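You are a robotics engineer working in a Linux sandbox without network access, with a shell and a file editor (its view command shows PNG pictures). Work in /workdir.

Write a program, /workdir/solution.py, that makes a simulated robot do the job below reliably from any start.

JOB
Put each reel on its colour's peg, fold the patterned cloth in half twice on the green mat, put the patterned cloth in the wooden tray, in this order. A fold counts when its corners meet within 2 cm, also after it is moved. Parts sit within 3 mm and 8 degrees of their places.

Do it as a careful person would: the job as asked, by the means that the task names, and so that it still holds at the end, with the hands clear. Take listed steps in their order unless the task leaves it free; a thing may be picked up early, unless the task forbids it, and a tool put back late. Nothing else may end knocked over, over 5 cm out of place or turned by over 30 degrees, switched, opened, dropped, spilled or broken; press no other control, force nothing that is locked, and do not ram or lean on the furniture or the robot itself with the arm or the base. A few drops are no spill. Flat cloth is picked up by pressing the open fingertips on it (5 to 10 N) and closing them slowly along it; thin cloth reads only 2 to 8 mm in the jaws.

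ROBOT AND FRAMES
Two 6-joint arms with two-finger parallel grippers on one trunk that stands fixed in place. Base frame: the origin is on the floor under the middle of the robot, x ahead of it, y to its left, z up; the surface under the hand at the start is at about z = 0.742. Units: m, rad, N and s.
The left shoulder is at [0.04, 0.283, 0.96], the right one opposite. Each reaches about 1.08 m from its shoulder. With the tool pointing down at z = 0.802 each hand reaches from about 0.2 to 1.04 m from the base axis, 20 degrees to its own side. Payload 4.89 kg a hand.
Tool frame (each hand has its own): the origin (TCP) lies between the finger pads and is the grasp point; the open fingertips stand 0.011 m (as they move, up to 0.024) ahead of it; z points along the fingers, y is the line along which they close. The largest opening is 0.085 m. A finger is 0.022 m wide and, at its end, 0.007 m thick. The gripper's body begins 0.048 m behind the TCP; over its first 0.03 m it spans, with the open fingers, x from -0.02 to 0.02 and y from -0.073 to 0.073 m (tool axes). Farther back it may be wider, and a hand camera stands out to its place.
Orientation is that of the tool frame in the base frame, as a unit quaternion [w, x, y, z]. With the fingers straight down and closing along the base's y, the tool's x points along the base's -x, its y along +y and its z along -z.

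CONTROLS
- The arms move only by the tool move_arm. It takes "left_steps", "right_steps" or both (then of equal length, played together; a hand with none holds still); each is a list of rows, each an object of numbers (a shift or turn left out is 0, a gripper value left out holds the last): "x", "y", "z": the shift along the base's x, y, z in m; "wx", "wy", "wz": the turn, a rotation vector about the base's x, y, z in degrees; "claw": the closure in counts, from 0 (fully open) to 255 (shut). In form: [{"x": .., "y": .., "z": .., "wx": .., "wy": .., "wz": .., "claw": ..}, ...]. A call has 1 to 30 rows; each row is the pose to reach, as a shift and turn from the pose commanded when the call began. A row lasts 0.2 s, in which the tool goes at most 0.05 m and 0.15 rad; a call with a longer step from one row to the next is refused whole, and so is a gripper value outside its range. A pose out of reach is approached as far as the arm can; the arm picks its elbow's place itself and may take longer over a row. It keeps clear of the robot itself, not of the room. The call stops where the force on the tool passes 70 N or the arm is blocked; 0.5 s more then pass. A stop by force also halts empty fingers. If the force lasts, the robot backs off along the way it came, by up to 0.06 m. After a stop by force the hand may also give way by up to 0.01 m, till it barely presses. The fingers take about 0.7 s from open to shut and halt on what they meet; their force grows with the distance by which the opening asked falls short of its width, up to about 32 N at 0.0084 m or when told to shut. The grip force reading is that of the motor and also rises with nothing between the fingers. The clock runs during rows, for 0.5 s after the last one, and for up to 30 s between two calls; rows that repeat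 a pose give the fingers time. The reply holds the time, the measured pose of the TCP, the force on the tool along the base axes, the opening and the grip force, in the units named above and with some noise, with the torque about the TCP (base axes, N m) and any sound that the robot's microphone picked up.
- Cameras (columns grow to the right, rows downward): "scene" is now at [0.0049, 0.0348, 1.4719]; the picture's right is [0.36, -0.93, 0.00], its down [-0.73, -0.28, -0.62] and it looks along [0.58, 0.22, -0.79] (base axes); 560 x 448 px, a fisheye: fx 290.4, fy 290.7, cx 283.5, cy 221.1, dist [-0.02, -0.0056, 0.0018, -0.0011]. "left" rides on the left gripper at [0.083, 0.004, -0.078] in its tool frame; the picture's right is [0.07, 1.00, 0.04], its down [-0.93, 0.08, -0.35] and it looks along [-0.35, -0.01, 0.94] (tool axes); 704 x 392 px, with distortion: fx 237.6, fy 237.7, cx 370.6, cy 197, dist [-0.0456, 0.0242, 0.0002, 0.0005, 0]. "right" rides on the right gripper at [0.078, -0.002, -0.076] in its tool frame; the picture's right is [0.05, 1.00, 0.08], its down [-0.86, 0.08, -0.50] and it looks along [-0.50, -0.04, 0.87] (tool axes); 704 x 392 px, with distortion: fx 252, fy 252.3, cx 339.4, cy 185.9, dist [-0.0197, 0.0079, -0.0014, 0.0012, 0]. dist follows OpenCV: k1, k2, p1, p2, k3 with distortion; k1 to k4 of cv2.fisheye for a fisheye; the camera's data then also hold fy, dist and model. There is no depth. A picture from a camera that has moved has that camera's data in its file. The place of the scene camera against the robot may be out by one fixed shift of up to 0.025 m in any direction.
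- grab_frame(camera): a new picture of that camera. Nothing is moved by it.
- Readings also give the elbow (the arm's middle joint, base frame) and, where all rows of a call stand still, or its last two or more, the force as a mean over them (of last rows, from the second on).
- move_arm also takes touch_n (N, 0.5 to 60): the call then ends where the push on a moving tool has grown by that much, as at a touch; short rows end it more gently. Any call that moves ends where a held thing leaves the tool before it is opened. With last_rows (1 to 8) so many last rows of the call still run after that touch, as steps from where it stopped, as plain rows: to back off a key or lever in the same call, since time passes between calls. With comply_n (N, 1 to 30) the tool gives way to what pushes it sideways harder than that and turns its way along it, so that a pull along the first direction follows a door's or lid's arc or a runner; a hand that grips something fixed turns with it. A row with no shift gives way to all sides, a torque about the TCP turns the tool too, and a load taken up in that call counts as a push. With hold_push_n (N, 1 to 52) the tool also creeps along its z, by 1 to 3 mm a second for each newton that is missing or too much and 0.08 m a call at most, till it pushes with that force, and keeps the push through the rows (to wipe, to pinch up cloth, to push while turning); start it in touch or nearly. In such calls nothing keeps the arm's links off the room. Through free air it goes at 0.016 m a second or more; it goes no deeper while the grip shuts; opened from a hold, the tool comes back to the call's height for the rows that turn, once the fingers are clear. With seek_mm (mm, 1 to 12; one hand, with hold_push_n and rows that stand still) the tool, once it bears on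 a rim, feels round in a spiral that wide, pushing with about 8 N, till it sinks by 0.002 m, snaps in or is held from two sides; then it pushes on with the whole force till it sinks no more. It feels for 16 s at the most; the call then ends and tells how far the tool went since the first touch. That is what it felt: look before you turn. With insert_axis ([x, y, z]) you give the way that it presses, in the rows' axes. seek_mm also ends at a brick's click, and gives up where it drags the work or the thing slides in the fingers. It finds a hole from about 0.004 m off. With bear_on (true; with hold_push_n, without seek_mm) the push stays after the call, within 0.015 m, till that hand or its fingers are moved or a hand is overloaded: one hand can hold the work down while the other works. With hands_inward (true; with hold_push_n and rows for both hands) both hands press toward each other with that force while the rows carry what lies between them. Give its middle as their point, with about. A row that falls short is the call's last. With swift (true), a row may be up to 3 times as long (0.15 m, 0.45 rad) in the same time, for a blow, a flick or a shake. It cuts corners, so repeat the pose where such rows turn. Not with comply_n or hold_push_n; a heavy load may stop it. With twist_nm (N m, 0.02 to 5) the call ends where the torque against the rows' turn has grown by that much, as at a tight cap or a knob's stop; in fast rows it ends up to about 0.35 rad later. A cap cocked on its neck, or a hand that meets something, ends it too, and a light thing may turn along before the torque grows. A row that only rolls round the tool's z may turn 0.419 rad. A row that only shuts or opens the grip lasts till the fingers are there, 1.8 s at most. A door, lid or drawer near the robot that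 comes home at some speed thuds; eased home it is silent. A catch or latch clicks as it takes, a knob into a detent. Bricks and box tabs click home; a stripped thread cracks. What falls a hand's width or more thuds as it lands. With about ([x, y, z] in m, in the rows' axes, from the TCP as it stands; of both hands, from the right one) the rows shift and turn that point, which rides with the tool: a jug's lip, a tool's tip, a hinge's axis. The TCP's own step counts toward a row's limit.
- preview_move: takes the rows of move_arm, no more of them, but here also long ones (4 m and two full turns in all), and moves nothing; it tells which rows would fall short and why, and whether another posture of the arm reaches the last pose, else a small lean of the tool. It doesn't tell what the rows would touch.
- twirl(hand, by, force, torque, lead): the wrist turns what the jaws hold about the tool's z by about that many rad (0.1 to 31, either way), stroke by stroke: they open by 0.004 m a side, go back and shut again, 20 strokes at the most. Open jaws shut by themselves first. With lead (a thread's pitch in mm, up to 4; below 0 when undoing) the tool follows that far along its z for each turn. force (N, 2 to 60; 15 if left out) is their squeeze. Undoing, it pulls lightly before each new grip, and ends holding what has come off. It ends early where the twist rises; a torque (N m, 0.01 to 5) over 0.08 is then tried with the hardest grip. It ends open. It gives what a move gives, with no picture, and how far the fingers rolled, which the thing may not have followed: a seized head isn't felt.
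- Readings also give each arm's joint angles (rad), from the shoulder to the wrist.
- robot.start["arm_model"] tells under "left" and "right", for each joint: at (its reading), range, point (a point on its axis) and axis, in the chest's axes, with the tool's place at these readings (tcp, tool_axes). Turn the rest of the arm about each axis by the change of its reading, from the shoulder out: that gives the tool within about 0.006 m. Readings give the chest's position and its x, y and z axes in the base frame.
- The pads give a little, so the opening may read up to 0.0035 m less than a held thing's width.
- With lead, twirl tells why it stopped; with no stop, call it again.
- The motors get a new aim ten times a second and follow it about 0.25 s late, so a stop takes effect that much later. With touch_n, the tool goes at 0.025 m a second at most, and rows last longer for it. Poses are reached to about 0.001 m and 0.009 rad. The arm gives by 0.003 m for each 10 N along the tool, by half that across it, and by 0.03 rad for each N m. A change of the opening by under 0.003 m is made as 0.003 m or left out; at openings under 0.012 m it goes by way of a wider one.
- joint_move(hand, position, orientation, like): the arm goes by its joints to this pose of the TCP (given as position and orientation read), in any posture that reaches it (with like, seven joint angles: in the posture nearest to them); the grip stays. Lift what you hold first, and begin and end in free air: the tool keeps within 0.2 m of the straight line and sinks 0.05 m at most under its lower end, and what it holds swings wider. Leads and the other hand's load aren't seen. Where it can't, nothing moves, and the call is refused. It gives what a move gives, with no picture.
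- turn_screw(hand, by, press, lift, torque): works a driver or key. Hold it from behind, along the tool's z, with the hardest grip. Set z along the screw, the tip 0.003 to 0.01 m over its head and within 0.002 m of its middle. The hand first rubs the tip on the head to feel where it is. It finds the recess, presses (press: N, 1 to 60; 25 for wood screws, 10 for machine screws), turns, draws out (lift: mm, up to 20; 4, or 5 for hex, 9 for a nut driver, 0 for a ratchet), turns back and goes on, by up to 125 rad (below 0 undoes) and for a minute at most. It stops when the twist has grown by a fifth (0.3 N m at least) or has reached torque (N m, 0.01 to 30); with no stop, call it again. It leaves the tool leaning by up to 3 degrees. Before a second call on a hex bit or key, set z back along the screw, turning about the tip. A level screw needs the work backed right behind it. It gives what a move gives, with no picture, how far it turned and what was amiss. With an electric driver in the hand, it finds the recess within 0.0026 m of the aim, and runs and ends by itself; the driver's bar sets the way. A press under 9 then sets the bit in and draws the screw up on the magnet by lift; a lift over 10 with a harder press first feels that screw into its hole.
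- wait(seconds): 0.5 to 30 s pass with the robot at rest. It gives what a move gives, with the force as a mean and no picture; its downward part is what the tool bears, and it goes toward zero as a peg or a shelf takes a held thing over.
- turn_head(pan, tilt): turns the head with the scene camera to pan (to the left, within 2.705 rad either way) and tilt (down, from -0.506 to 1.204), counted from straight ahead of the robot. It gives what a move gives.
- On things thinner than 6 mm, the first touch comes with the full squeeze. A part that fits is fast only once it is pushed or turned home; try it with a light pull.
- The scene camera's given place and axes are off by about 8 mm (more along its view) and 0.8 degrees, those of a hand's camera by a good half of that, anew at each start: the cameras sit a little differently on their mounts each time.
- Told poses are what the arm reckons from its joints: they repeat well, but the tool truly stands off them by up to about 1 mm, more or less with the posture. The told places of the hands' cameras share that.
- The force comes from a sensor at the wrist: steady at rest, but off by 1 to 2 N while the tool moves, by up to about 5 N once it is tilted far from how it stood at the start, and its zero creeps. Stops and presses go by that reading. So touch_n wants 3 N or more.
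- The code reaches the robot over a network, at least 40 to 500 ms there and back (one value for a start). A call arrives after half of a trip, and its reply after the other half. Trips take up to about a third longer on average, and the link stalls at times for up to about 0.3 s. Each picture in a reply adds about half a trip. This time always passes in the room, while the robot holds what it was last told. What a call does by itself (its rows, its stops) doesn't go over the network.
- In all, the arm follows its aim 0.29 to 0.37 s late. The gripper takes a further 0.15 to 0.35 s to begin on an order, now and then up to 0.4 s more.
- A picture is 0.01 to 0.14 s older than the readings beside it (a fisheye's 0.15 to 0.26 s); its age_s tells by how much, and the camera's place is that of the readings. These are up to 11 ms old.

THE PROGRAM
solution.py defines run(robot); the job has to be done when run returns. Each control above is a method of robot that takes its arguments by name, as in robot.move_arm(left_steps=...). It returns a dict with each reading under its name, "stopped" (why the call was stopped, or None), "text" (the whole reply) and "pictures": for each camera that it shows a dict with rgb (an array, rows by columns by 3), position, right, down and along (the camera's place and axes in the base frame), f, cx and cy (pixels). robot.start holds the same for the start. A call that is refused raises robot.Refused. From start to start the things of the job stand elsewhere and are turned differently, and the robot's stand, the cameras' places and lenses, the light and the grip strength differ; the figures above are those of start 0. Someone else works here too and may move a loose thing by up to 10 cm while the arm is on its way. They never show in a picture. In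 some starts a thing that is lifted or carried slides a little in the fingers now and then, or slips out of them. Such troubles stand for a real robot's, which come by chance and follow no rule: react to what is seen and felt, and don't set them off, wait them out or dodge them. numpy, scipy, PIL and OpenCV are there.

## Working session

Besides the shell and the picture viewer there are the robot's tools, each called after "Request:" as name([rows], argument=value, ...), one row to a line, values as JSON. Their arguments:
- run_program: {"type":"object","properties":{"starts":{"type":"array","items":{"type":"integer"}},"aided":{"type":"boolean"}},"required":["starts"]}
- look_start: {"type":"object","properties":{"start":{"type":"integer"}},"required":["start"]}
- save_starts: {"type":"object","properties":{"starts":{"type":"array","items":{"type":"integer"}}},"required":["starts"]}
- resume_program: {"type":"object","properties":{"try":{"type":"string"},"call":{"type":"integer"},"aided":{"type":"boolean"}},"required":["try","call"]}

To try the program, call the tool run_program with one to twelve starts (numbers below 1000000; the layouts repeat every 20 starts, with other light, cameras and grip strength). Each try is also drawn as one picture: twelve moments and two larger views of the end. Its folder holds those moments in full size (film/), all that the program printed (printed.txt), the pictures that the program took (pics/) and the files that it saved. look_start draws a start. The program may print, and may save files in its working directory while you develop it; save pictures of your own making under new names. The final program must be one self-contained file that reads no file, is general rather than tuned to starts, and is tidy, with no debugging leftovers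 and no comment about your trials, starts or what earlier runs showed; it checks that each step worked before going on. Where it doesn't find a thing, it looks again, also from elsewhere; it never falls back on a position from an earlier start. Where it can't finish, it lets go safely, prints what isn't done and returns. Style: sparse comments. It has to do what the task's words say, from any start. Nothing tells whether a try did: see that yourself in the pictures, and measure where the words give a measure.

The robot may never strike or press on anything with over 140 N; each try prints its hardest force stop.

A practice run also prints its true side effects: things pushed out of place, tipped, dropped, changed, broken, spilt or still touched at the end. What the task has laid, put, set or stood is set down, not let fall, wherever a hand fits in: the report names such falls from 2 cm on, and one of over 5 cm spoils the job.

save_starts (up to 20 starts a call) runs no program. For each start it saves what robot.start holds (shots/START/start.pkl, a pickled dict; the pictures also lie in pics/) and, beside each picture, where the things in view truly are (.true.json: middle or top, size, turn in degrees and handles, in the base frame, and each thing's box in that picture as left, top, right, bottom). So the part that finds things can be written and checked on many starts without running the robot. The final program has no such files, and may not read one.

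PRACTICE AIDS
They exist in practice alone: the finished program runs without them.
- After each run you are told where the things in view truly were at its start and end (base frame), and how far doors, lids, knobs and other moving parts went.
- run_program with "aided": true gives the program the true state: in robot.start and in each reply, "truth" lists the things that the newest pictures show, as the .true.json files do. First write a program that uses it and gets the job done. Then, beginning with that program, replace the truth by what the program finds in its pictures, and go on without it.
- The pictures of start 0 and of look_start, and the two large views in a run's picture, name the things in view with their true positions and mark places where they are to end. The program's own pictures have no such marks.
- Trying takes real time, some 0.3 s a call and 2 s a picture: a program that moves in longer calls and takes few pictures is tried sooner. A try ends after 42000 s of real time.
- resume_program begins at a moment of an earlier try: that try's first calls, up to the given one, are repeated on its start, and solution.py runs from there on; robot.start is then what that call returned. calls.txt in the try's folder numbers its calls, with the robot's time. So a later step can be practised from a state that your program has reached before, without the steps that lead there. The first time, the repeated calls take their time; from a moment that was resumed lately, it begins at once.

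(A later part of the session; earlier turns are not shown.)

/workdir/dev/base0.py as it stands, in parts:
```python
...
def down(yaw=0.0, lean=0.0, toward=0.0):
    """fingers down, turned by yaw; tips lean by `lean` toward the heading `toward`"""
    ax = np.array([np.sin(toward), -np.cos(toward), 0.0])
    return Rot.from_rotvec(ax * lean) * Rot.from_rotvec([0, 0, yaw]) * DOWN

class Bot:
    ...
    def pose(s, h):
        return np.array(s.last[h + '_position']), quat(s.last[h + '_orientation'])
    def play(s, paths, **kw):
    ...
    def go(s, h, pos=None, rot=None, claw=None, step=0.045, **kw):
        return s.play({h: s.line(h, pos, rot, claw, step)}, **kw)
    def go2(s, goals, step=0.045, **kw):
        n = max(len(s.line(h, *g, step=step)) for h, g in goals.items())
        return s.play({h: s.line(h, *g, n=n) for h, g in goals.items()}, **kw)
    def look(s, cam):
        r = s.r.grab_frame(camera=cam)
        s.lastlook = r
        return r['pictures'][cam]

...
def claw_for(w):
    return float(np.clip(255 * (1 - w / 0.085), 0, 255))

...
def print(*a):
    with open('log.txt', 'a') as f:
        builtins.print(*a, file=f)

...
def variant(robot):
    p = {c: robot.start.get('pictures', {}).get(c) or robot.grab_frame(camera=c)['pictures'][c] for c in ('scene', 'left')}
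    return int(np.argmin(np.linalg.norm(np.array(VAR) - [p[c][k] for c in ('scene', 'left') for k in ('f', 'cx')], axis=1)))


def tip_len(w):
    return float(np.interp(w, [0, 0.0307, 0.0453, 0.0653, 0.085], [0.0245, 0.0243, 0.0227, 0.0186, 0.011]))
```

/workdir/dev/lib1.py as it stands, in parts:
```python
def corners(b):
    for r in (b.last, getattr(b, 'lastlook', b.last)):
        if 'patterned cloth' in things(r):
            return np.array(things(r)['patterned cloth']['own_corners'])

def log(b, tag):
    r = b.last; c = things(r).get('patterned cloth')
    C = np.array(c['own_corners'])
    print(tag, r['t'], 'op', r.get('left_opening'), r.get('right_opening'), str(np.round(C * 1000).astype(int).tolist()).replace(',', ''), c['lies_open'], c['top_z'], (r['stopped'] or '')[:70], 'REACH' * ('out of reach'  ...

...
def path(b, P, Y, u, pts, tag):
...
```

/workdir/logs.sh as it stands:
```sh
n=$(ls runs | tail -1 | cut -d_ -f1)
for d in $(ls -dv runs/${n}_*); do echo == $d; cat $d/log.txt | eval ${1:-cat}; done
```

Request:
run_program(starts=[11,31,51,71,91,111], aided=true)

```text
start 11: the program ran to its end; ended at 41 s after 25 calls; force stops 0; side effects: wax print is still touched; picture: runs/012_start11/film.png
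truly, at the start (base frame, m): blue thread reel middle [0.537, -0.279, 0.761], turned 87.0 degrees; yellow thread reel middle [0.49, -0.426, 0.761], turned 171.0 degrees; red thread reel middle [0.517, -0.359, 0.761], turned -63.0 degrees; patterned cloth middle [0.656, 0.022, 0.743], its own corners [[0.828, -0.165, 0.742], [0.845, 0.191, 0.742], [0.485, 0.209, 0.742], [0.469, -0.15, 0.742]], 100% lying open; green mat top [0.664, 0.051, 0.742], turned 85.0 degrees; order tray top [0.7, -0.332, 0.745], turned -99.0 degrees; reel holder middle [0.437, -0.323, 0.761], turned -95.0 degrees; wooden tray middle [0.7, -0.332, 0.756], turned -99.0 degrees
truly, at the end (base frame, m): blue thread reel middle [0.537, -0.279, 0.761], turned 87.0 degrees; yellow thread reel middle [0.49, -0.426, 0.761], turned 171.0 degrees; red thread reel middle [0.517, -0.359, 0.761], turned -63.0 degrees; patterned cloth middle [0.66, 0.018, 0.746], its own corners [[0.778, -0.168, 0.742], [0.795, 0.192, 0.742], [0.54, 0.202, 0.742], [0.53, -0.158, 0.742]], 73% lying open; green mat top [0.664, 0.051, 0.742], turned 85.0 degrees; order tray top [0.7, -0.332, 0.745], turned -99.0 degrees; wooden tray middle [0.7, -0.332, 0.756], turned -99.0 degrees; reel holder middle [0.437, -0.323, 0.761], turned -95.0 degrees; teal t-shirt middle [0.693, 0.515, 0.766], its own corners (two of the hem, then the upper outer ends) [[0.71, 0.505, 0.741], [0.681, 0.566, 0.741], [0.663, 0.604, 0.745], [0.752, 0.436, 0.741]], the middle of its top edge [0.702, 0.629, 0.741], 24% lying open; spray bottle middle [0.97, 0.375, 0.875], turned 170.0 degrees; glue bottle middle [1.014, -0.38, 0.827], turned 54.0 degrees

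start 31: the program ran to its end; ended at 49 s after 25 calls; force stops 0; side effects: wax print is still touched; picture: runs/012_start31/film.png
truly, at the start (base frame, m): blue thread reel middle [0.537, -0.279, 0.761], turned 87.0 degrees; yellow thread reel middle [0.49, -0.426, 0.761], turned 171.0 degrees; red thread reel middle [0.517, -0.359, 0.761], turned -63.0 degrees; patterned cloth middle [0.656, 0.022, 0.743], its own corners [[0.828, -0.165, 0.742], [0.845, 0.191, 0.742], [0.485, 0.209, 0.742], [0.469, -0.15, 0.742]], 100% lying open; green mat top [0.664, 0.051, 0.742], turned 85.0 degrees; order tray top [0.7, -0.332, 0.745], turned -99.0 degrees; reel holder middle [0.437, -0.323, 0.761], turned -95.0 degrees; wooden tray middle [0.7, -0.332, 0.756], turned -99.0 degrees
truly, at the end (base frame, m): blue thread reel middle [0.537, -0.279, 0.761], turned 87.0 degrees; yellow thread reel middle [0.49, -0.426, 0.761], turned 171.0 degrees; red thread reel middle [0.517, -0.359, 0.761], turned -63.0 degrees; patterned cloth middle [0.657, 0.022, 0.745], its own corners [[0.767, -0.165, 0.742], [0.791, 0.191, 0.742], [0.54, 0.207, 0.742], [0.529, -0.153, 0.742]], 70% lying open; green mat top [0.664, 0.051, 0.742], turned 85.0 degrees; order tray top [0.7, -0.332, 0.745], turned -99.0 degrees; wooden tray middle [0.7, -0.332, 0.756], turned -99.0 degrees; reel holder middle [0.437, -0.323, 0.761], turned -95.0 degrees; teal t-shirt middle [0.693, 0.515, 0.766], its own corners (two of the hem, then the upper outer ends) [[0.71, 0.505, 0.741], [0.681, 0.566, 0.741], [0.663, 0.604, 0.745], [0.752, 0.436, 0.741]], the middle of its top edge [0.702, 0.629, 0.741], 24% lying open; spray bottle middle [0.97, 0.375, 0.875], turned 170.0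 degrees; glue bottle middle [1.014, -0.38, 0.827], turned 54.0 degrees

start 51: the program ran to its end; ended at 48 s after 25 calls; force stops 0; side effects: wax print is still touched; picture: runs/012_start51/film.png
truly, at the start (base frame, m): blue thread reel middle [0.537, -0.279, 0.761], turned 87.0 degrees; yellow thread reel middle [0.49, -0.426, 0.761], turned 171.0 degrees; red thread reel middle [0.517, -0.359, 0.761], turned -63.0 degrees; patterned cloth middle [0.656, 0.022, 0.743], its own corners [[0.828, -0.165, 0.742], [0.845, 0.191, 0.742], [0.485, 0.209, 0.742], [0.469, -0.15, 0.742]], 100% lying open; green mat top [0.664, 0.051, 0.742], turned 85.0 degrees; order tray top [0.7, -0.332, 0.745], turned -99.0 degrees; reel holder middle [0.437, -0.323, 0.761], turned -95.0 degrees; wooden tray middle [0.7, -0.332, 0.756], turned -99.0 degrees
truly, at the end (base frame, m): blue thread reel middle [0.537, -0.279, 0.761], turned 87.0 degrees; yellow thread reel middle [0.49, -0.426, 0.761], turned 171.0 degrees; red thread reel middle [0.517, -0.359, 0.761], turned -63.0 degrees; patterned cloth middle [0.661, 0.021, 0.745], its own corners [[0.762, -0.172, 0.742], [0.807, 0.185, 0.742], [0.561, 0.212, 0.742], [0.525, -0.146, 0.742]], 70% lying open; green mat top [0.664, 0.051, 0.742], turned 85.0 degrees; order tray top [0.7, -0.332, 0.745], turned -99.0 degrees; wooden tray middle [0.7, -0.332, 0.756], turned -99.0 degrees; reel holder middle [0.437, -0.323, 0.761], turned -95.0 degrees; teal t-shirt middle [0.693, 0.515, 0.766], its own corners (two of the hem, then the upper outer ends) [[0.71, 0.505, 0.741], [0.681, 0.566, 0.741], [0.663, 0.604, 0.745], [0.752, 0.436, 0.741]], the middle of its top edge [0.702, 0.629, 0.741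], 24% lying open; spray bottle middle [0.97, 0.375, 0.875], turned 170.0 degrees; glue bottle middle [1.014, -0.38, 0.827], turned 54.0 degrees

start 71: the program ran to its end; ended at 59 s after 25 calls; force stops 0; side effects: wax print is still touched; picture: runs/012_start71/film.png
truly, at the start (base frame, m): blue thread reel middle [0.537, -0.279, 0.761], turned 87.0 degrees; yellow thread reel middle [0.49, -0.426, 0.761], turned 171.0 degrees; red thread reel middle [0.517, -0.359, 0.761], turned -63.0 degrees; patterned cloth middle [0.656, 0.022, 0.743], its own corners [[0.828, -0.165, 0.742], [0.845, 0.191, 0.742], [0.485, 0.209, 0.742], [0.469, -0.15, 0.742]], 100% lying open; green mat top [0.664, 0.051, 0.742], turned 85.0 degrees; order tray top [0.7, -0.332, 0.745], turned -99.0 degrees; wooden tray middle [0.7, -0.332, 0.756], turned -99.0 degrees; reel holder middle [0.437, -0.323, 0.761], turned -95.0 degrees
truly, at the end (base frame, m): blue thread reel middle [0.537, -0.279, 0.761], turned 87.0 degrees; yellow thread reel middle [0.49, -0.426, 0.761], turned 171.0 degrees; red thread reel middle [0.517, -0.359, 0.761], turned -63.0 degrees; patterned cloth middle [0.659, 0.022, 0.744], its own corners [[0.786, -0.168, 0.742], [0.806, 0.192, 0.742], [0.548, 0.215, 0.742], [0.504, -0.142, 0.742]], 78% lying open; green mat top [0.664, 0.051, 0.742], turned 85.0 degrees; order tray top [0.7, -0.332, 0.745], turned -99.0 degrees; wooden tray middle [0.7, -0.332, 0.756], turned -99.0 degrees; reel holder middle [0.437, -0.323, 0.761], turned -95.0 degrees; teal t-shirt middle [0.693, 0.515, 0.766], its own corners (two of the hem, then the upper outer ends) [[0.71, 0.505, 0.741], [0.681, 0.566, 0.741], [0.663, 0.604, 0.745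], [0.752, 0.436, 0.741]], the middle of its top edge [0.702, 0.629, 0.741], 24% lying open; spray bottle middle [0.97, 0.375, 0.875], turned 170.0 degrees; glue bottle middle [1.014, -0.38, 0.827], turned 54.0 degrees

start 91: the program ran to its end; ended at 50 s after 25 calls; force stops 0; side effects: wax print is still touched; picture: runs/012_start91/film.png
truly, at the start (base frame, m): blue thread reel middle [0.537, -0.279, 0.761], turned 87.0 degrees; yellow thread reel middle [0.49, -0.426, 0.761], turned 171.0 degrees; red thread reel middle [0.517, -0.359, 0.761], turned -63.0 degrees; patterned cloth middle [0.656, 0.022, 0.743], its own corners [[0.828, -0.165, 0.742], [0.845, 0.191, 0.742], [0.485, 0.209, 0.742], [0.469, -0.15, 0.742]], 100% lying open; green mat top [0.664, 0.051, 0.742], turned 85.0 degrees; order tray top [0.7, -0.332, 0.745], turned -99.0 degrees; reel holder middle [0.437, -0.323, 0.761], turned -95.0 degrees; wooden tray middle [0.7, -0.332, 0.756], turned -99.0 degrees
truly, at the end (base frame, m): blue thread reel middle [0.537, -0.279, 0.761], turned 87.0 degrees; yellow thread reel middle [0.49, -0.426, 0.761], turned 171.0 degrees; red thread reel middle [0.517, -0.359, 0.761], turned -63.0 degrees; patterned cloth middle [0.659, 0.021, 0.744], its own corners [[0.789, -0.165, 0.742], [0.804, 0.195, 0.742], [0.525, 0.205, 0.742], [0.521, -0.156, 0.742]], 79% lying open; green mat top [0.664, 0.051, 0.742], turned 85.0 degrees; order tray top [0.7, -0.332, 0.745], turned -99.0 degrees; wooden tray middle [0.7, -0.332, 0.756], turned -99.0 degrees; reel holder middle [0.437, -0.323, 0.761], turned -95.0 degrees; teal t-shirt middle [0.693, 0.515, 0.766], its own corners (two of the hem, then the upper outer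 ends) [[0.71, 0.505, 0.741], [0.681, 0.566, 0.741], [0.663, 0.604, 0.745], [0.752, 0.436, 0.741]], the middle of its top edge [0.702, 0.629, 0.741], 24% lying open; spray bottle middle [0.97, 0.375, 0.875], turned 170.0 degrees; glue bottle middle [1.014, -0.38, 0.827], turned 54.0 degrees

start 111: the program ran to its end; ended at 41 s after 25 calls; force stops 0; side effects: wax print is still touched; picture: runs/012_start111/film.png
truly, at the start (base frame, m): blue thread reel middle [0.537, -0.279, 0.761], turned 87.0 degrees; yellow thread reel middle [0.49, -0.426, 0.761], turned 171.0 degrees; red thread reel middle [0.517, -0.359, 0.761], turned -63.0 degrees; patterned cloth middle [0.656, 0.022, 0.743], its own corners [[0.828, -0.165, 0.742], [0.845, 0.191, 0.742], [0.485, 0.209, 0.742], [0.469, -0.15, 0.742]], 100% lying open; green mat top [0.664, 0.051, 0.742], turned 85.0 degrees; order tray top [0.7, -0.332, 0.745], turned -99.0 degrees; reel holder middle [0.437, -0.323, 0.761], turned -95.0 degrees; wooden tray middle [0.7, -0.332, 0.756], turned -99.0 degrees
truly, at the end (base frame, m): blue thread reel middle [0.537, -0.279, 0.761], turned 87.0 degrees; yellow thread reel middle [0.49, -0.426, 0.761], turned 171.0 degrees; red thread reel middle [0.517, -0.359, 0.761], turned -63.0 degrees; patterned cloth middle [0.667, 0.017, 0.745], its own corners [[0.775, -0.167, 0.742], [0.785, 0.193, 0.742], [0.569, 0.2, 0.742], [0.556, -0.159, 0.742]], 63% lying open; green mat top [0.664, 0.051, 0.742], turned 85.0 degrees; order tray top [0.7, -0.332, 0.745], turned -99.0 degrees; wooden tray middle [0.7, -0.332, 0.756], turned -99.0 degrees; reel holder middle [0.437, -0.323, 0.761], turned -95.0 degrees; teal t-shirt middle [0.693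, 0.515, 0.766], its own corners (two of the hem, then the upper outer ends) [[0.71, 0.505, 0.741], [0.681, 0.566, 0.741], [0.663, 0.604, 0.745], [0.752, 0.436, 0.741]], the middle of its top edge [0.702, 0.629, 0.741], 24% lying open; spray bottle middle [0.97, 0.375, 0.875], turned 170.0 degrees; glue bottle middle [1.014, -0.38, 0.827], turned 54.0 degrees
```

```bash
cd /workdir && bash logs.sh
```

```text
== runs/012_start11
press 9.3 op 0.0727 0.0727 Fz [-1.2, 0.7, 8.8] [-0.6, 0.2, 7.9] tipz 0.7 in [ 0. -0.  1.  0.] top 7
close 11.2 op 0.0588 0.0588 Fz [-0.6, 0.8, 8.6] [-0.5, 1.4, 8.7] tipz -0.0 in [8. 7. 8. 8.] top 14
close 12.9 op 0.0464 0.046 Fz [0.7, -0.1, 7.7] [1.3, 0.9, 6.9] tipz -0.3 in [14. 13. 15. 13.] top 15
close 14.7 op 0.034 0.0364 Fz [-0.1, 0.5, 7.2] [0.6, -0.8, 6.6] tipz 0.3 in [18. 19. 21. 18.] top 22
close 16.5 op 0.024 0.0232 Fz [-2.1, 0.8, 7.7] [-1.0, -0.8, 7.0] tipz 0.5 in [25. 24. 25. 25.] top 19
close 22.5 op 0.0092 0.01 Fz [-0.2, 0.1, 7.5] [-0.8, -0.9, 6.5] tipz 0.8 in [32. 32. 34. 32.] top 25
close 28.5 op 0.0016 0.0019 Fz [0.1, 0.1, 7.2] [-1.2, -1.0, 6.7] tipz 0.5 in [39. 41. 39. 39.] top 27
open 30.3 op 0.0236 0.024 Fz [0.4, 0.0, 7.3] [-1.1, -0.5, 6.0] tipz 0.5 in [27. 30. 28. 27.] top 24
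open 32.0 op 0.048 0.048 Fz [-1.0, 0.4, 7.0] [-1.1, -1.2, 8.0] tipz -0.0 in [21. 18. 15. 16.] top 14
open 33.5 op 0.0725 0.0725 Fz [0.4, 1.7, 5.4] [0.5, 0.1, 1.4] tipz 0.8 in [14. 14. 19. 25.] top 15
close 36.1 op 0.0451 0.048 Fz [0.6, -0.1, 6.6] [1.1, -1.0, 6.3] tipz -0.0 in [25. 27. 34. 38.] top 24
close 38.6 op 0.0228 0.0221 Fz [0.5, 0.1, 7.2] [0.7, -1.6, 8.0] tipz 0.4 in [39. 38. 44. 51.] top 31
close 40.9 op 0.0016 0.0016 Fz [0.6, 0.1, 7.9] [-0.6, -0.5, 6.8] tipz 0.4 in [50. 50. 55. 62.] top 33
== runs/012_start31
press 8.5 op 0.0724 0.0724 Fz [-0.5, -0.2, 4.4] [0.2, 0.3, 3.6] tipz 0.4 in [-1. -0.  1.  0.] top 7
close 10.8 op 0.0596 0.06 Fz [0.9, -0.5, 2.6] [0.6, 0.2, 3.4] tipz 0.2 in [7. 7. 8. 6.] top 12
close 12.7 op 0.0468 0.048 Fz [0.1, 0.0, 2.7] [1.2, 1.2, 3.4] tipz 0.3 in [13. 13. 16. 12.] top 14
close 18.7 op 0.034 0.0352 Fz [0.6, -0.2, 2.8] [0.1, 0.5, 3.2] tipz 0.2 in [19. 20. 21. 19.] top 15
close 24.7 op 0.024 0.0224 Fz [0.0, 0.0, 3.0] [0.5, 0.6, 0.8] tipz 0.7 in [25. 25. 26. 26.] top 15
close 31.0 op 0.012 0.0124 Fz [0.2, -0.3, 3.0] [0.3, 0.7, 2.9] tipz 0.9 in [32. 32. 32. 34.] top 19
close 33.6 op 0.0016 0.0016 Fz [-0.3, -0.1, 3.1] [0.5, 0.7, 2.9] tipz 0.6 in [37. 39. 38. 40.] top 20
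open 35.2 op 0.0236 0.0236 Fz [0.2, -0.6, 2.4] [0.4, 0.7, 3.5] tipz 0.7 in [26. 27. 26. 29.] top 17
open 36.9 op 0.0488 0.0488 Fz [-0.5, 0.2, 4.5] [-0.1, 0.2, 2.0] tipz 0.1 in [26. 22. 21. 27.] top 15
open 38.4 op 0.0716 0.0728 Fz [0.2, 0.0, -0.1] [0.9, 0.0, 0.2] tipz 3.3 in [26. 22. 21. 26.] top 15
close 40.2 op 0.048 0.0476 Fz [-0.4, 0.1, 4.2] [0.0, 1.2, 2.4] tipz 0.2 in [36. 30. 30. 37.] top 19
close 46.1 op 0.024 0.0236 Fz [0.0, 0.0, 2.6] [0.1, 0.4, 3.1] tipz 0.7 in [47. 42. 42. 49.] top 29
close 49.0 op 0.0016 0.0016 Fz [0.2, -0.2, 3.0] [0.5, 0.1, 2.7] tipz 0.6 in [61. 54. 55. 60.] top 27
== runs/012_start51
press 9.6 op 0.0748 0.0748 Fz [-1.4, 0.7, 15.6] [-1.1, -1.9, 15.1] tipz 1.1 in [ 0. -0.  1.  0.] top 6
close 12.4 op 0.062 0.062 Fz [-0.8, -0.3, 12.7] [-0.6, 0.7, 14.6] tipz 0.4 in [ 7.  7. 10.  8.] top 12
close 15.2 op 0.0484 0.0488 Fz [-0.1, 0.4, 14.3] [0.0, 1.3, 12.8] tipz 0.8 in [12. 13. 15. 12.] top 16
close 17.8 op 0.0356 0.036 Fz [-1.4, -2.1, 13.8] [-2.6, 1.0, 15.4] tipz 0.7 in [19. 19. 21. 18.] top 17
close 20.4 op 0.0244 0.024 Fz [-1.9, 0.3, 14.3] [-1.5, 1.4, 12.8] tipz 1.1 in [25. 25. 27. 25.] top 16
close 22.8 op 0.0116 0.0084 Fz [-1.8, -0.1, 14.1] [-0.1, 1.0, 12.9] tipz 1.3 in [33. 31. 34. 33.] top 17
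close 29.4 op 0.0012 0.002 Fz [-1.7, -1.7, 13.9] [0.1, 0.7, 15.1] tipz 1.0 in [37. 38. 41. 38.] top 18
open 31.8 op 0.0248 0.0244 Fz [-0.6, 0.1, 13.5] [0.1, 0.8, 14.7] tipz 1.0 in [26. 26. 34. 29.] top 18
open 34.1 op 0.0492 0.0488 Fz [-0.1, 0.0, 12.2] [-0.6, -1.0, 13.6] tipz 0.5 in [20. 18. 26. 25.] top 16
open 35.8 op 0.0732 0.0728 Fz [-0.3, 0.6, 9.6] [-0.9, -0.3, 9.7] tipz 1.2 in [30.  6. 30. 18.] top 28
close 38.8 op 0.0496 0.0488 Fz [-0.9, 0.1, 14.9] [0.1, 1.4, 13.2] tipz 0.7 in [42. 14. 50. 33.] top 24
close 41.5 op 0.0232 0.0236 Fz [-2.2, 0.0, 13.0] [-3.3, -0.7, 15.9] tipz 1.3 in [55. 27. 64. 44.] top 30
close 47.7 op 0.0016 0.002 Fz [1.2, -0.7, 13.6] [0.4, 1.4, 12.8] tipz 1.1 in [66. 37. 76. 56.] top 30
== runs/012_start71
press 8.3 op 0.0485 0.0488 Fz [-1.6, 0.7, 8.9] [-1.5, -1.0, 10.5] tipz -0.2 in [-1. -0. -0.  0.] top 6
close 9.8 op 0.0388 0.0388 Fz [1.1, 0.8, 5.9] [-1.6, -0.7, 7.1] tipz -0.2 in [5. 5. 6. 5.] top 11
close 15.8 op 0.0308 0.0308 Fz [1.4, 1.0, 6.0] [-0.9, -0.7, 7.3] tipz -0.3 in [ 9. 10. 10.  9.] top 13
close 21.7 op 0.0228 0.0228 Fz [1.0, 0.9, 5.7] [-1.3, -0.9, 7.0] tipz 0.1 in [13. 14. 14. 13.] top 13
close 27.7 op 0.0148 0.0151 Fz [0.8, 1.1, 7.4] [-0.5, -1.3, 6.6] tipz 0.4 in [17. 18. 19. 17.] top 14
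close 33.7 op 0.0077 0.006 Fz [-0.8, 0.6, 8.2] [0.1, -0.8, 8.1] tipz 0.3 in [22. 21. 22. 23.] top 14
close 39.7 op 0.0 0.0 Fz [-1.5, 0.4, 8.1] [-0.6, -0.6, 6.6] tipz 0.0 in [26. 26. 27. 27.] top 12
open 41.5 op 0.016 0.016 Fz [0.9, 0.8, 8.0] [0.6, -0.3, 6.8] tipz 0.4 in [18. 23. 20. 21.] top 14
open 43.1 op 0.032 0.032 Fz [0.8, 0.0, 5.9] [0.5, -0.3, 6.1] tipz -0.1 in [24. 23. 16. 13.] top 14
open 44.6 op 0.0479 0.0479 Fz [-0.6, 0.0, 7.2] [-1.2, -1.0, 6.2] tipz -0.2 in [23. 15. 31. 13.] top 24
close 46.6 op 0.0313 0.0313 Fz [-0.3, -0.1, 6.6] [-1.1, -0.8, 6.6] tipz -0.2 in [29. 24. 44. 21.] top 18
close 52.5 op 0.0139 0.0148 Fz [-0.7, 0.7, 6.9] [-1.7, -0.6, 6.4] tipz 0.4 in [37. 33. 56. 29.] top 20
close 58.4 op 0.002 0.002 Fz [-1.3, 0.6, 6.9] [1.0, -0.2, 6.3] tipz 0.2 in [42. 39. 62. 35.] top 21
== runs/012_start91
press 9.7 op 0.0607 0.0607 Fz [-1.9, -0.1, 6.6] [-0.2, -0.4, 6.8] tipz 0.6 in [-1. -0.  1.  0.] top 7
close 11.7 op 0.0484 0.0493 Fz [-0.4, -0.1, 7.8] [-0.8, -0.1, 7.9] tipz 0.6 in [6. 6. 7. 5.] top 11
close 14.0 op 0.0385 0.0392 Fz [-0.4, 0.0, 8.0] [1.1, -0.8, 6.5] tipz 0.6 in [11. 11. 12. 10.] top 14
close 16.2 op 0.0288 0.0299 Fz [-2.1, -0.1, 6.5] [-0.5, -0.4, 9.0] tipz 0.6 in [15. 16. 17. 15.] top 15
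close 18.5 op 0.0187 0.02 Fz [-1.6, -0.4, 6.2] [-0.3, -0.3, 6.4] tipz 1.2 in [21. 21. 22. 20.] top 15
close 25.1 op 0.0079 0.0099 Fz [-0.5, -0.2, 7.8] [-1.5, -0.9, 9.0] tipz 1.3 in [25. 28. 28. 25.] top 15
close 31.9 op 0.002 0.002 Fz [-2.2, -0.7, 8.2] [1.1, -0.6, 5.8] tipz 1.1 in [31. 32. 31. 29.] top 15
open 34.5 op 0.02 0.02 Fz [0.5, -1.0, 6.1] [1.1, 0.4, 6.7] tipz 1.2 in [23. 22. 24. 22.] top 15
open 36.3 op 0.04 0.04 Fz [0.4, -0.9, 4.7] [-0.4, -1.4, 7.3] tipz 0.5 in [16. 12. 14. 15.] top 11
open 38.3 op 0.0605 0.0605 Fz [-0.8, -0.1, 7.6] [-1.6, -0.6, 8.5] tipz 0.2 in [13. 10. 11. 20.] top 11
close 41.0 op 0.0396 0.0396 Fz [-0.9, 0.0, 6.4] [0.7, -0.7, 8.4] tipz 0.6 in [20. 20. 21. 30.] top 16
close 43.4 op 0.0205 0.0176 Fz [-1.9, 0.6, 7.9] [-0.6, -1.0, 7.3] tipz 1.2 in [31. 30. 31. 41.] top 18
close 49.6 op 0.0024 0.002 Fz [-1.7, 0.0, 7.0] [1.6, -0.7, 6.5] tipz 1.0 in [39. 41. 40. 53.] top 17
== runs/012_start111
press 8.6 op 0.0813 0.0835 Fz [-1.2, 0.7, 8.8] [0.3, -1.1, 7.7] tipz 0.3 in [ 0. -0.  2.  0.] top 5
close 10.5 op 0.0701 0.0691 Fz [0.9, -0.2, 6.6] [0.6, -0.7, 7.8] tipz -0.2 in [7. 5. 9. 8.] top 12
close 12.7 op 0.0544 0.0544 Fz [0.3, -0.1, 6.6] [0.2, -0.4, 7.1] tipz -0.3 in [14. 13. 16. 15.] top 14
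close 14.7 op 0.0408 0.0416 Fz [0.6, -0.6, 6.5] [-1.2, 0.7, 7.5] tipz -0.3 in [21. 20. 23. 20.] top 11
close 16.5 op 0.028 0.0272 Fz [-1.0, 0.4, 6.1] [-0.4, -0.9, 7.4] tipz 0.2 in [28. 27. 29. 28.] top 16
close 22.5 op 0.0128 0.0136 Fz [0.7, 0.1, 5.9] [-0.9, 1.3, 7.3] tipz 0.6 in [35. 34. 37. 35.] top 16
close 24.5 op 0.0 0.0 Fz [0.2, 0.2, 6.2] [0.2, -0.1, 5.5] tipz 0.2 in [46. 43. 48. 42.] top 9
open 26.3 op 0.028 0.028 Fz [0.6, -0.2, 5.5] [0.8, 0.5, 5.7] tipz 0.1 in [31. 31. 33. 30.] top 15
open 28.0 op 0.056 0.056 Fz [-1.3, 0.3, 6.7] [-1.0, -2.2, 8.0] tipz -0.1 in [28. 24. 34. 29.] top 17
open 29.7 op 0.0845 0.0845 Fz [0.0, -0.1, 3.6] [0.0, -0.9, 5.2] tipz 0.6 in [13. 18. 39. 45.] top 17
close 31.9 op 0.0563 0.0531 Fz [0.2, 0.2, 8.9] [1.9, -0.2, 8.2] tipz -0.4 in [25. 31. 55. 65.] top 20
close 37.9 op 0.0272 0.0259 Fz [0.2, 0.3, 7.7] [-0.2, 1.5, 7.3] tipz 0.1 in [40. 46. 69. 75.] top 23
close 40.6 op 0.0019 0.0016 Fz [-1.8, 0.6, 8.5] [1.1, -2.5, 6.5] tipz 0.1 in [53. 60. 84. 88.] top 24
```

```bash
cd /workdir && python3 - <<'E'
from PIL import Image
import glob
M=Image.new('RGB',(1800,1200))
for j,s in enumerate([11,71,91,111]):
  for k,f in enumerate(sorted(glob.glob(f'runs/012_start{s}/pics/*right.png'))[1:7]):
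    im=Image.open(f).convert('RGB').crop((270,130,440,300)).resize((300,300),Image.LANCZOS)
    M.paste(im,(300*k,300*j))
M=M.point(lambda v:int(255*(v/255)**0.7))
M.save('/tmp/m.png')
E
```

```text
(no output)
```

View /tmp/m.png

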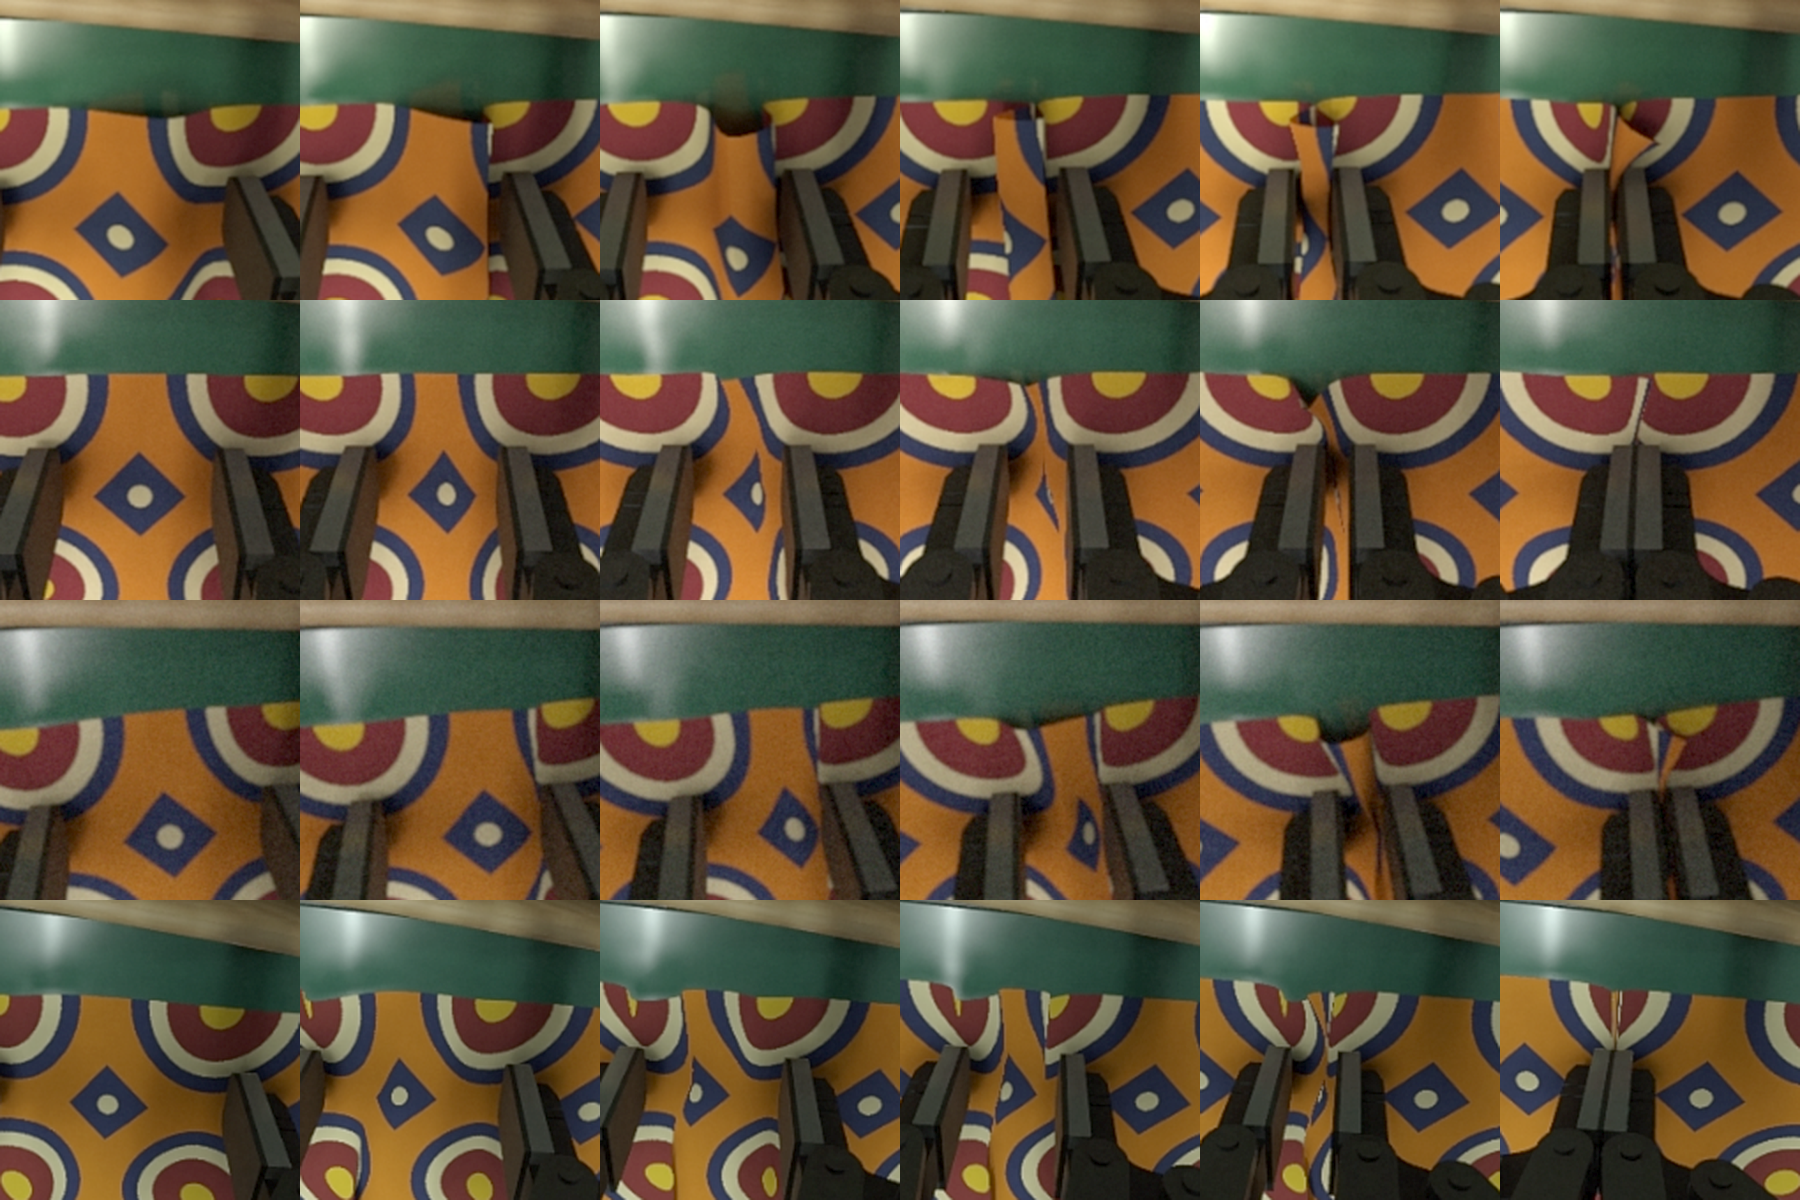

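```bash
cd /workdir && cat > dev/lib2.py <<'E'

def gap(b):
    C = corners(b); d = lambda i, j: np.round(1000 * (C[i] - C[j])[:2]).astype(int).tolist()
    return 'f1', d(0, 3), d(1, 2), 'f2', d(0, 1), d(3, 2), 'max', int(1000 * max(np.linalg.norm(p - q) for p in C for q in C))

def pinch2(b, P, R, stages, push=6, cam=None):
    w = stages[0][0]
    b.go2({h: (P[h] + Z * 0.10, R[h], claw_for(w)) for h in P})
    b.go2({h: (P[h] + Z * (tip_len(w) + 0.012), R[h], claw_for(w)) for h in P})
    for h in P:
        b.go(h, P[h], touch_n=3)
    for k, (w, e) in enumerate(stages):
        if k:
            up = {h: np.array([*P[h][:2], b.pose(h)[0][2] + 0.004]) for h in P}
            b.play({h: [(up[h] + Z * 0.002, R[h], None)] * 2 + [(up[h] + Z * 0.002, R[h], claw_for(w))] + [(up[h], R[h], None)] for h in P})
        n = int(np.ceil((w - e) / 0.012))
        b.play({h: [(*b.cmd[h], None)] * 4 + [(*b.cmd[h], claw_for(x)) for x in list(np.linspace(w, e, n + 1)[1:]) + [0] * (4 * (e == 0))] for h in P}, hold_push_n=push)
        log(b, 'pinch')
        if cam: b.look(cam)

def lay(b, P, Y, u, t1, s0, travel, hang, zend=0.012):
    path(b, P, Y, u, [(0, 0.03, 0, 3, None), (0, hang + 0.025, 0, 6, None)], 'lift')
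    path(b, P, Y, u, [(s0, hang + 0.015, t1, 7, None)], 'ready')
    e = s0 - travel; c, s = np.cos(np.radians(t1)), np.sin(np.radians(t1))
    path(b, P, Y, u, [(s0, hang + 0.003, t1, 1, None), (s0 - travel * 0.3, hang - 0.025, t1, 3, None), (s0 - travel * 0.6, hang - 0.06, t1, 3, None), (e, zend, t1, 6, None)], 'lay')
    path(b, P, Y, u, [(e, zend + 0.004, t1, 3, 0.016), (e - 0.05 * s, zend + 0.004 + 0.05 * c, t1, 3, 0.016), (e, 0.1, 0, 7, 0.085)], 'off')
    print(*gap(b))
E
cat > dev/e11.py <<'E'

def run(robot):
    b = Bot(robot)
    st = [
      [(0.02, 0.006), (0.04, 0)],
      [(0.028, 0.008), (0.04, 0)],
      [(0.036, 0.012), (0.04, 0)],
      [(0.024, 0.008), (0.03, 0)],
      [(0.032, 0.016), (0.05, 0)],
      [(0.016, 0.004), (0.026, 0.008), (0.036, 0)],
      ][variant(robot)]
    side = 0.032; g = sum(a - e for a, e in st)
    C = corners(b); c = C.mean(0)
    u = C[0] + C[1] - C[2] - C[3]; u /= np.linalg.norm(u); v = np.cross(Z, u)
    yaw = np.arctan2(u[1], u[0])
    Y = dict(left=yaw - np.pi / 2, right=yaw + np.pi / 2)
    P = dict(left=c + v * (0.18 - side), right=c - v * (0.18 - side))
    pinch2(b, P, {h: down(Y[h]) for h in P}, st, cam='right')
    lay(b, P, Y, u, 45, 0.1, 0.25, 0.18 - g / 2)
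    C = corners(b); z = c[2]
    v = C[1] + C[2] - C[0] - C[3]; v[2] = 0; v /= np.linalg.norm(v); u = np.cross(v, Z); yaw = np.arctan2(u[1], u[0])
    c = C.mean(0) - u * 0.09; c[2] = z
    b.go('left', c + v * 0.3 + Z * 0.2, down(yaw - np.pi / 2))
    Y = dict(right=yaw); P = dict(right=c)
    pinch2(b, P, {h: down(Y[h]) for h in P}, st, cam='right')
    lay(b, P, Y, v, 45, 0.17, 0.25, 0.18 - g / 2)
    b.go('right', c - u * 0.06 - v * 0.07 + Z * 0.07)
    b.look('right')
E
cat dev/base0.py dev/lib1.py dev/lib2.py dev/e11.py > solution.py
```

```text
(no output)
```

Request:
run_program(starts=[11,31,51,71,91,111], aided=true)

```text
start 11: the program ran to its end; ended at 102 s after 28 calls; force stops 0; side effects: none; picture: runs/013_start11/film.png
truly, at the start (base frame, m): blue thread reel middle [0.537, -0.279, 0.761], turned 87.0 degrees; yellow thread reel middle [0.49, -0.426, 0.761], turned 171.0 degrees; red thread reel middle [0.517, -0.359, 0.761], turned -63.0 degrees; patterned cloth middle [0.656, 0.022, 0.743], its own corners [[0.828, -0.165, 0.742], [0.845, 0.191, 0.742], [0.485, 0.209, 0.742], [0.469, -0.15, 0.742]], 100% lying open; green mat top [0.664, 0.051, 0.742], turned 85.0 degrees; order tray top [0.7, -0.332, 0.745], turned -99.0 degrees; reel holder middle [0.437, -0.323, 0.761], turned -95.0 degrees; wooden tray middle [0.7, -0.332, 0.756], turned -99.0 degrees
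truly, at the end (base frame, m): blue thread reel middle [0.537, -0.279, 0.761], turned 87.0 degrees; yellow thread reel middle [0.49, -0.426, 0.761], turned 171.0 degrees; red thread reel middle [0.517, -0.359, 0.761], turned -63.0 degrees; patterned cloth middle [0.579, 0.105, 0.758], its own corners [[0.646, 0.1, 0.742], [0.58, 0.165, 0.772], [0.593, 0.178, 0.766], [0.562, 0.214, 0.778]], 19% lying open; green mat top [0.664, 0.051, 0.742], turned 85.0 degrees; order tray top [0.7, -0.332, 0.745], turned -99.0 degrees; teal t-shirt middle [0.693, 0.515, 0.766], its own corners (two of the hem, then the upper outer ends) [[0.71, 0.505, 0.741], [0.681, 0.566, 0.741], [0.663, 0.604, 0.745], [0.752, 0.436, 0.741]], the middle of its top edge [0.702, 0.629, 0.741], 24% lying open; reel holder middle [0.437, -0.323, 0.761], turned -95.0 degrees; wooden tray middle [0.7, -0.332, 0.756], turned -99.0 degrees

start 31: the program ran to its end; ended at 103 s after 28 calls; force stops 0; side effects: none; picture: runs/013_start31/film.png
truly, at the start (base frame, m): blue thread reel middle [0.537, -0.279, 0.761], turned 87.0 degrees; yellow thread reel middle [0.49, -0.426, 0.761], turned 171.0 degrees; red thread reel middle [0.517, -0.359, 0.761], turned -63.0 degrees; patterned cloth middle [0.656, 0.022, 0.743], its own corners [[0.828, -0.165, 0.742], [0.845, 0.191, 0.742], [0.485, 0.209, 0.742], [0.469, -0.15, 0.742]], 100% lying open; green mat top [0.664, 0.051, 0.742], turned 85.0 degrees; order tray top [0.7, -0.332, 0.745], turned -99.0 degrees; reel holder middle [0.437, -0.323, 0.761], turned -95.0 degrees; wooden tray middle [0.7, -0.332, 0.756], turned -99.0 degrees
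truly, at the end (base frame, m): blue thread reel middle [0.537, -0.279, 0.761], turned 87.0 degrees; yellow thread reel middle [0.49, -0.426, 0.761], turned 171.0 degrees; red thread reel middle [0.517, -0.359, 0.761], turned -63.0 degrees; patterned cloth middle [0.564, 0.007, 0.747], its own corners [[0.665, 0.076, 0.742], [0.654, 0.088, 0.746], [0.653, 0.088, 0.742], [0.622, 0.084, 0.742]], 25% lying open; green mat top [0.664, 0.051, 0.742], turned 85.0 degrees; order tray top [0.7, -0.332, 0.745], turned -99.0 degrees; teal t-shirt middle [0.693, 0.515, 0.766], its own corners (two of the hem, then the upper outer ends) [[0.71, 0.505, 0.741], [0.681, 0.566, 0.741], [0.663, 0.604, 0.745], [0.752, 0.436, 0.741]], the middle of its top edge [0.702, 0.629, 0.741], 24% lying open; reel holder middle [0.437, -0.323, 0.761], turned -95.0 degrees; wooden tray middle [0.7, -0.332, 0.756], turned -99.0 degrees; spray bottle middle [0.97, 0.375, 0.875], turned 170.0 degrees

start 51: the program ran to its end; ended at 74 s after 28 calls; force stops 0; side effects: none; picture: runs/013_start51/film.png
truly, at the start (base frame, m): blue thread reel middle [0.537, -0.279, 0.761], turned 87.0 degrees; yellow thread reel middle [0.49, -0.426, 0.761], turned 171.0 degrees; red thread reel middle [0.517, -0.359, 0.761], turned -63.0 degrees; patterned cloth middle [0.656, 0.022, 0.743], its own corners [[0.828, -0.165, 0.742], [0.845, 0.191, 0.742], [0.485, 0.209, 0.742], [0.469, -0.15, 0.742]], 100% lying open; green mat top [0.664, 0.051, 0.742], turned 85.0 degrees; order tray top [0.7, -0.332, 0.745], turned -99.0 degrees; reel holder middle [0.437, -0.323, 0.761], turned -95.0 degrees; wooden tray middle [0.7, -0.332, 0.756], turned -99.0 degrees
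truly, at the end (base frame, m): blue thread reel middle [0.537, -0.279, 0.761], turned 87.0 degrees; yellow thread reel middle [0.49, -0.426, 0.761], turned 171.0 degrees; red thread reel middle [0.517, -0.359, 0.761], turned -63.0 degrees; patterned cloth middle [0.564, 0.008, 0.746], its own corners [[0.658, 0.082, 0.742], [0.65, 0.092, 0.743], [0.648, 0.099, 0.743], [0.652, 0.088, 0.743]], 26% lying open; green mat top [0.664, 0.051, 0.742], turned 85.0 degrees; order tray top [0.7, -0.332, 0.745], turned -99.0 degrees; teal t-shirt middle [0.693, 0.515, 0.766], its own corners (two of the hem, then the upper outer ends) [[0.71, 0.505, 0.741], [0.681, 0.566, 0.741], [0.663, 0.604, 0.745], [0.752, 0.436, 0.741]], the middle of its top edge [0.702, 0.629, 0.741], 24% lying open; reel holder middle [0.437, -0.323, 0.761], turned -95.0 degrees; wooden tray middle [0.7, -0.332, 0.756], turned -99.0 degrees; spray bottle middle [0.97, 0.375, 0.875], turned 170.0 degrees

start 71: the program ran to its end; ended at 97 s after 28 calls; force stops 0; side effects: none; picture: runs/013_start71/film.png
truly, at the start (base frame, m): blue thread reel middle [0.537, -0.279, 0.761], turned 87.0 degrees; yellow thread reel middle [0.49, -0.426, 0.761], turned 171.0 degrees; red thread reel middle [0.517, -0.359, 0.761], turned -63.0 degrees; patterned cloth middle [0.656, 0.022, 0.743], its own corners [[0.828, -0.165, 0.742], [0.845, 0.191, 0.742], [0.485, 0.209, 0.742], [0.469, -0.15, 0.742]], 100% lying open; green mat top [0.664, 0.051, 0.742], turned 85.0 degrees; order tray top [0.7, -0.332, 0.745], turned -99.0 degrees; wooden tray middle [0.7, -0.332, 0.756], turned -99.0 degrees; reel holder middle [0.437, -0.323, 0.761], turned -95.0 degrees
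truly, at the end (base frame, m): blue thread reel middle [0.537, -0.279, 0.761], turned 87.0 degrees; yellow thread reel middle [0.49, -0.426, 0.761], turned 171.0 degrees; red thread reel middle [0.517, -0.359, 0.761], turned -63.0 degrees; patterned cloth middle [0.684, 0.142, 0.757], its own corners [[0.637, 0.041, 0.742], [0.836, 0.144, 0.75], [0.628, 0.232, 0.743], [0.642, 0.227, 0.742]], 23% lying open; green mat top [0.664, 0.051, 0.742], turned 85.0 degrees; order tray top [0.7, -0.332, 0.745], turned -99.0 degrees; spray bottle middle [0.97, 0.375, 0.875], turned 170.0 degrees; teal t-shirt middle [0.693, 0.515, 0.766], its own corners (two of the hem, then the upper outer ends) [[0.71, 0.505, 0.741], [0.681, 0.566, 0.741], [0.663, 0.604, 0.745], [0.752, 0.436, 0.741]], the middle of its top edge [0.702, 0.629, 0.741], 24% lying open

start 91: the program ran to its end; ended at 72 s after 28 calls; force stops 0; side effects: none; picture: runs/013_start91/film.png
truly, at the start (base frame, m): blue thread reel middle [0.537, -0.279, 0.761], turned 87.0 degrees; yellow thread reel middle [0.49, -0.426, 0.761], turned 171.0 degrees; red thread reel middle [0.517, -0.359, 0.761], turned -63.0 degrees; patterned cloth middle [0.656, 0.022, 0.743], its own corners [[0.828, -0.165, 0.742], [0.845, 0.191, 0.742], [0.485, 0.209, 0.742], [0.469, -0.15, 0.742]], 100% lying open; green mat top [0.664, 0.051, 0.742], turned 85.0 degrees; order tray top [0.7, -0.332, 0.745], turned -99.0 degrees; reel holder middle [0.437, -0.323, 0.761], turned -95.0 degrees; wooden tray middle [0.7, -0.332, 0.756], turned -99.0 degrees
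truly, at the end (base frame, m): blue thread reel middle [0.537, -0.279, 0.761], turned 87.0 degrees; yellow thread reel middle [0.49, -0.426, 0.761], turned 171.0 degrees; red thread reel middle [0.517, -0.359, 0.761], turned -63.0 degrees; patterned cloth middle [0.562, 0.004, 0.746], its own corners [[0.623, 0.056, 0.742], [0.649, 0.086, 0.756], [0.66, 0.076, 0.747], [0.641, 0.084, 0.753]], 24% lying open; green mat top [0.664, 0.051, 0.742], turned 85.0 degrees; order tray top [0.7, -0.332, 0.745], turned -99.0 degrees; teal t-shirt middle [0.693, 0.515, 0.766], its own corners (two of the hem, then the upper outer ends) [[0.71, 0.505, 0.741], [0.681, 0.566, 0.741], [0.663, 0.604, 0.745], [0.752, 0.436, 0.741]], the middle of its top edge [0.702, 0.629, 0.741], 24% lying open; reel holder middle [0.437, -0.323, 0.761], turned -95.0 degrees; wooden tray middle [0.7, -0.332, 0.756], turned -99.0 degrees; spray bottle middle [0.97, 0.375, 0.875], turned 170.0 degrees

start 111: the program ran to its end; ended at 120 s after 34 calls; force stops 0; side effects: none; picture: runs/013_start111/film.png
truly, at the start (base frame, m): blue thread reel middle [0.537, -0.279, 0.761], turned 87.0 degrees; yellow thread reel middle [0.49, -0.426, 0.761], turned 171.0 degrees; red thread reel middle [0.517, -0.359, 0.761], turned -63.0 degrees; patterned cloth middle [0.656, 0.022, 0.743], its own corners [[0.828, -0.165, 0.742], [0.845, 0.191, 0.742], [0.485, 0.209, 0.742], [0.469, -0.15, 0.742]], 100% lying open; green mat top [0.664, 0.051, 0.742], turned 85.0 degrees; order tray top [0.7, -0.332, 0.745], turned -99.0 degrees; reel holder middle [0.437, -0.323, 0.761], turned -95.0 degrees; wooden tray middle [0.7, -0.332, 0.756], turned -99.0 degrees
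truly, at the end (base frame, m): blue thread reel middle [0.537, -0.279, 0.761], turned 87.0 degrees; yellow thread reel middle [0.49, -0.426, 0.761], turned 171.0 degrees; red thread reel middle [0.517, -0.359, 0.761], turned -63.0 degrees; patterned cloth middle [0.56, 0.007, 0.749], its own corners [[0.659, 0.074, 0.742], [0.644, 0.094, 0.742], [0.645, 0.093, 0.742], [0.612, 0.075, 0.742]], 23% lying open; green mat top [0.664, 0.051, 0.742], turned 85.0 degrees; order tray top [0.7, -0.332, 0.745], turned -99.0 degrees; teal t-shirt middle [0.693, 0.515, 0.766], its own corners (two of the hem, then the upper outer ends) [[0.71, 0.505, 0.741], [0.681, 0.566, 0.741], [0.663, 0.604, 0.745], [0.752, 0.436, 0.741]], the middle of its top edge [0.702, 0.629, 0.741], 24% lying open; reel holder middle [0.437, -0.323, 0.761], turned -95.0 degrees; wooden tray middle [0.7, -0.332, 0.756], turned -99.0 degrees; spray bottle middle [0.97, 0.375, 0.875], turned 170.0 degrees
```

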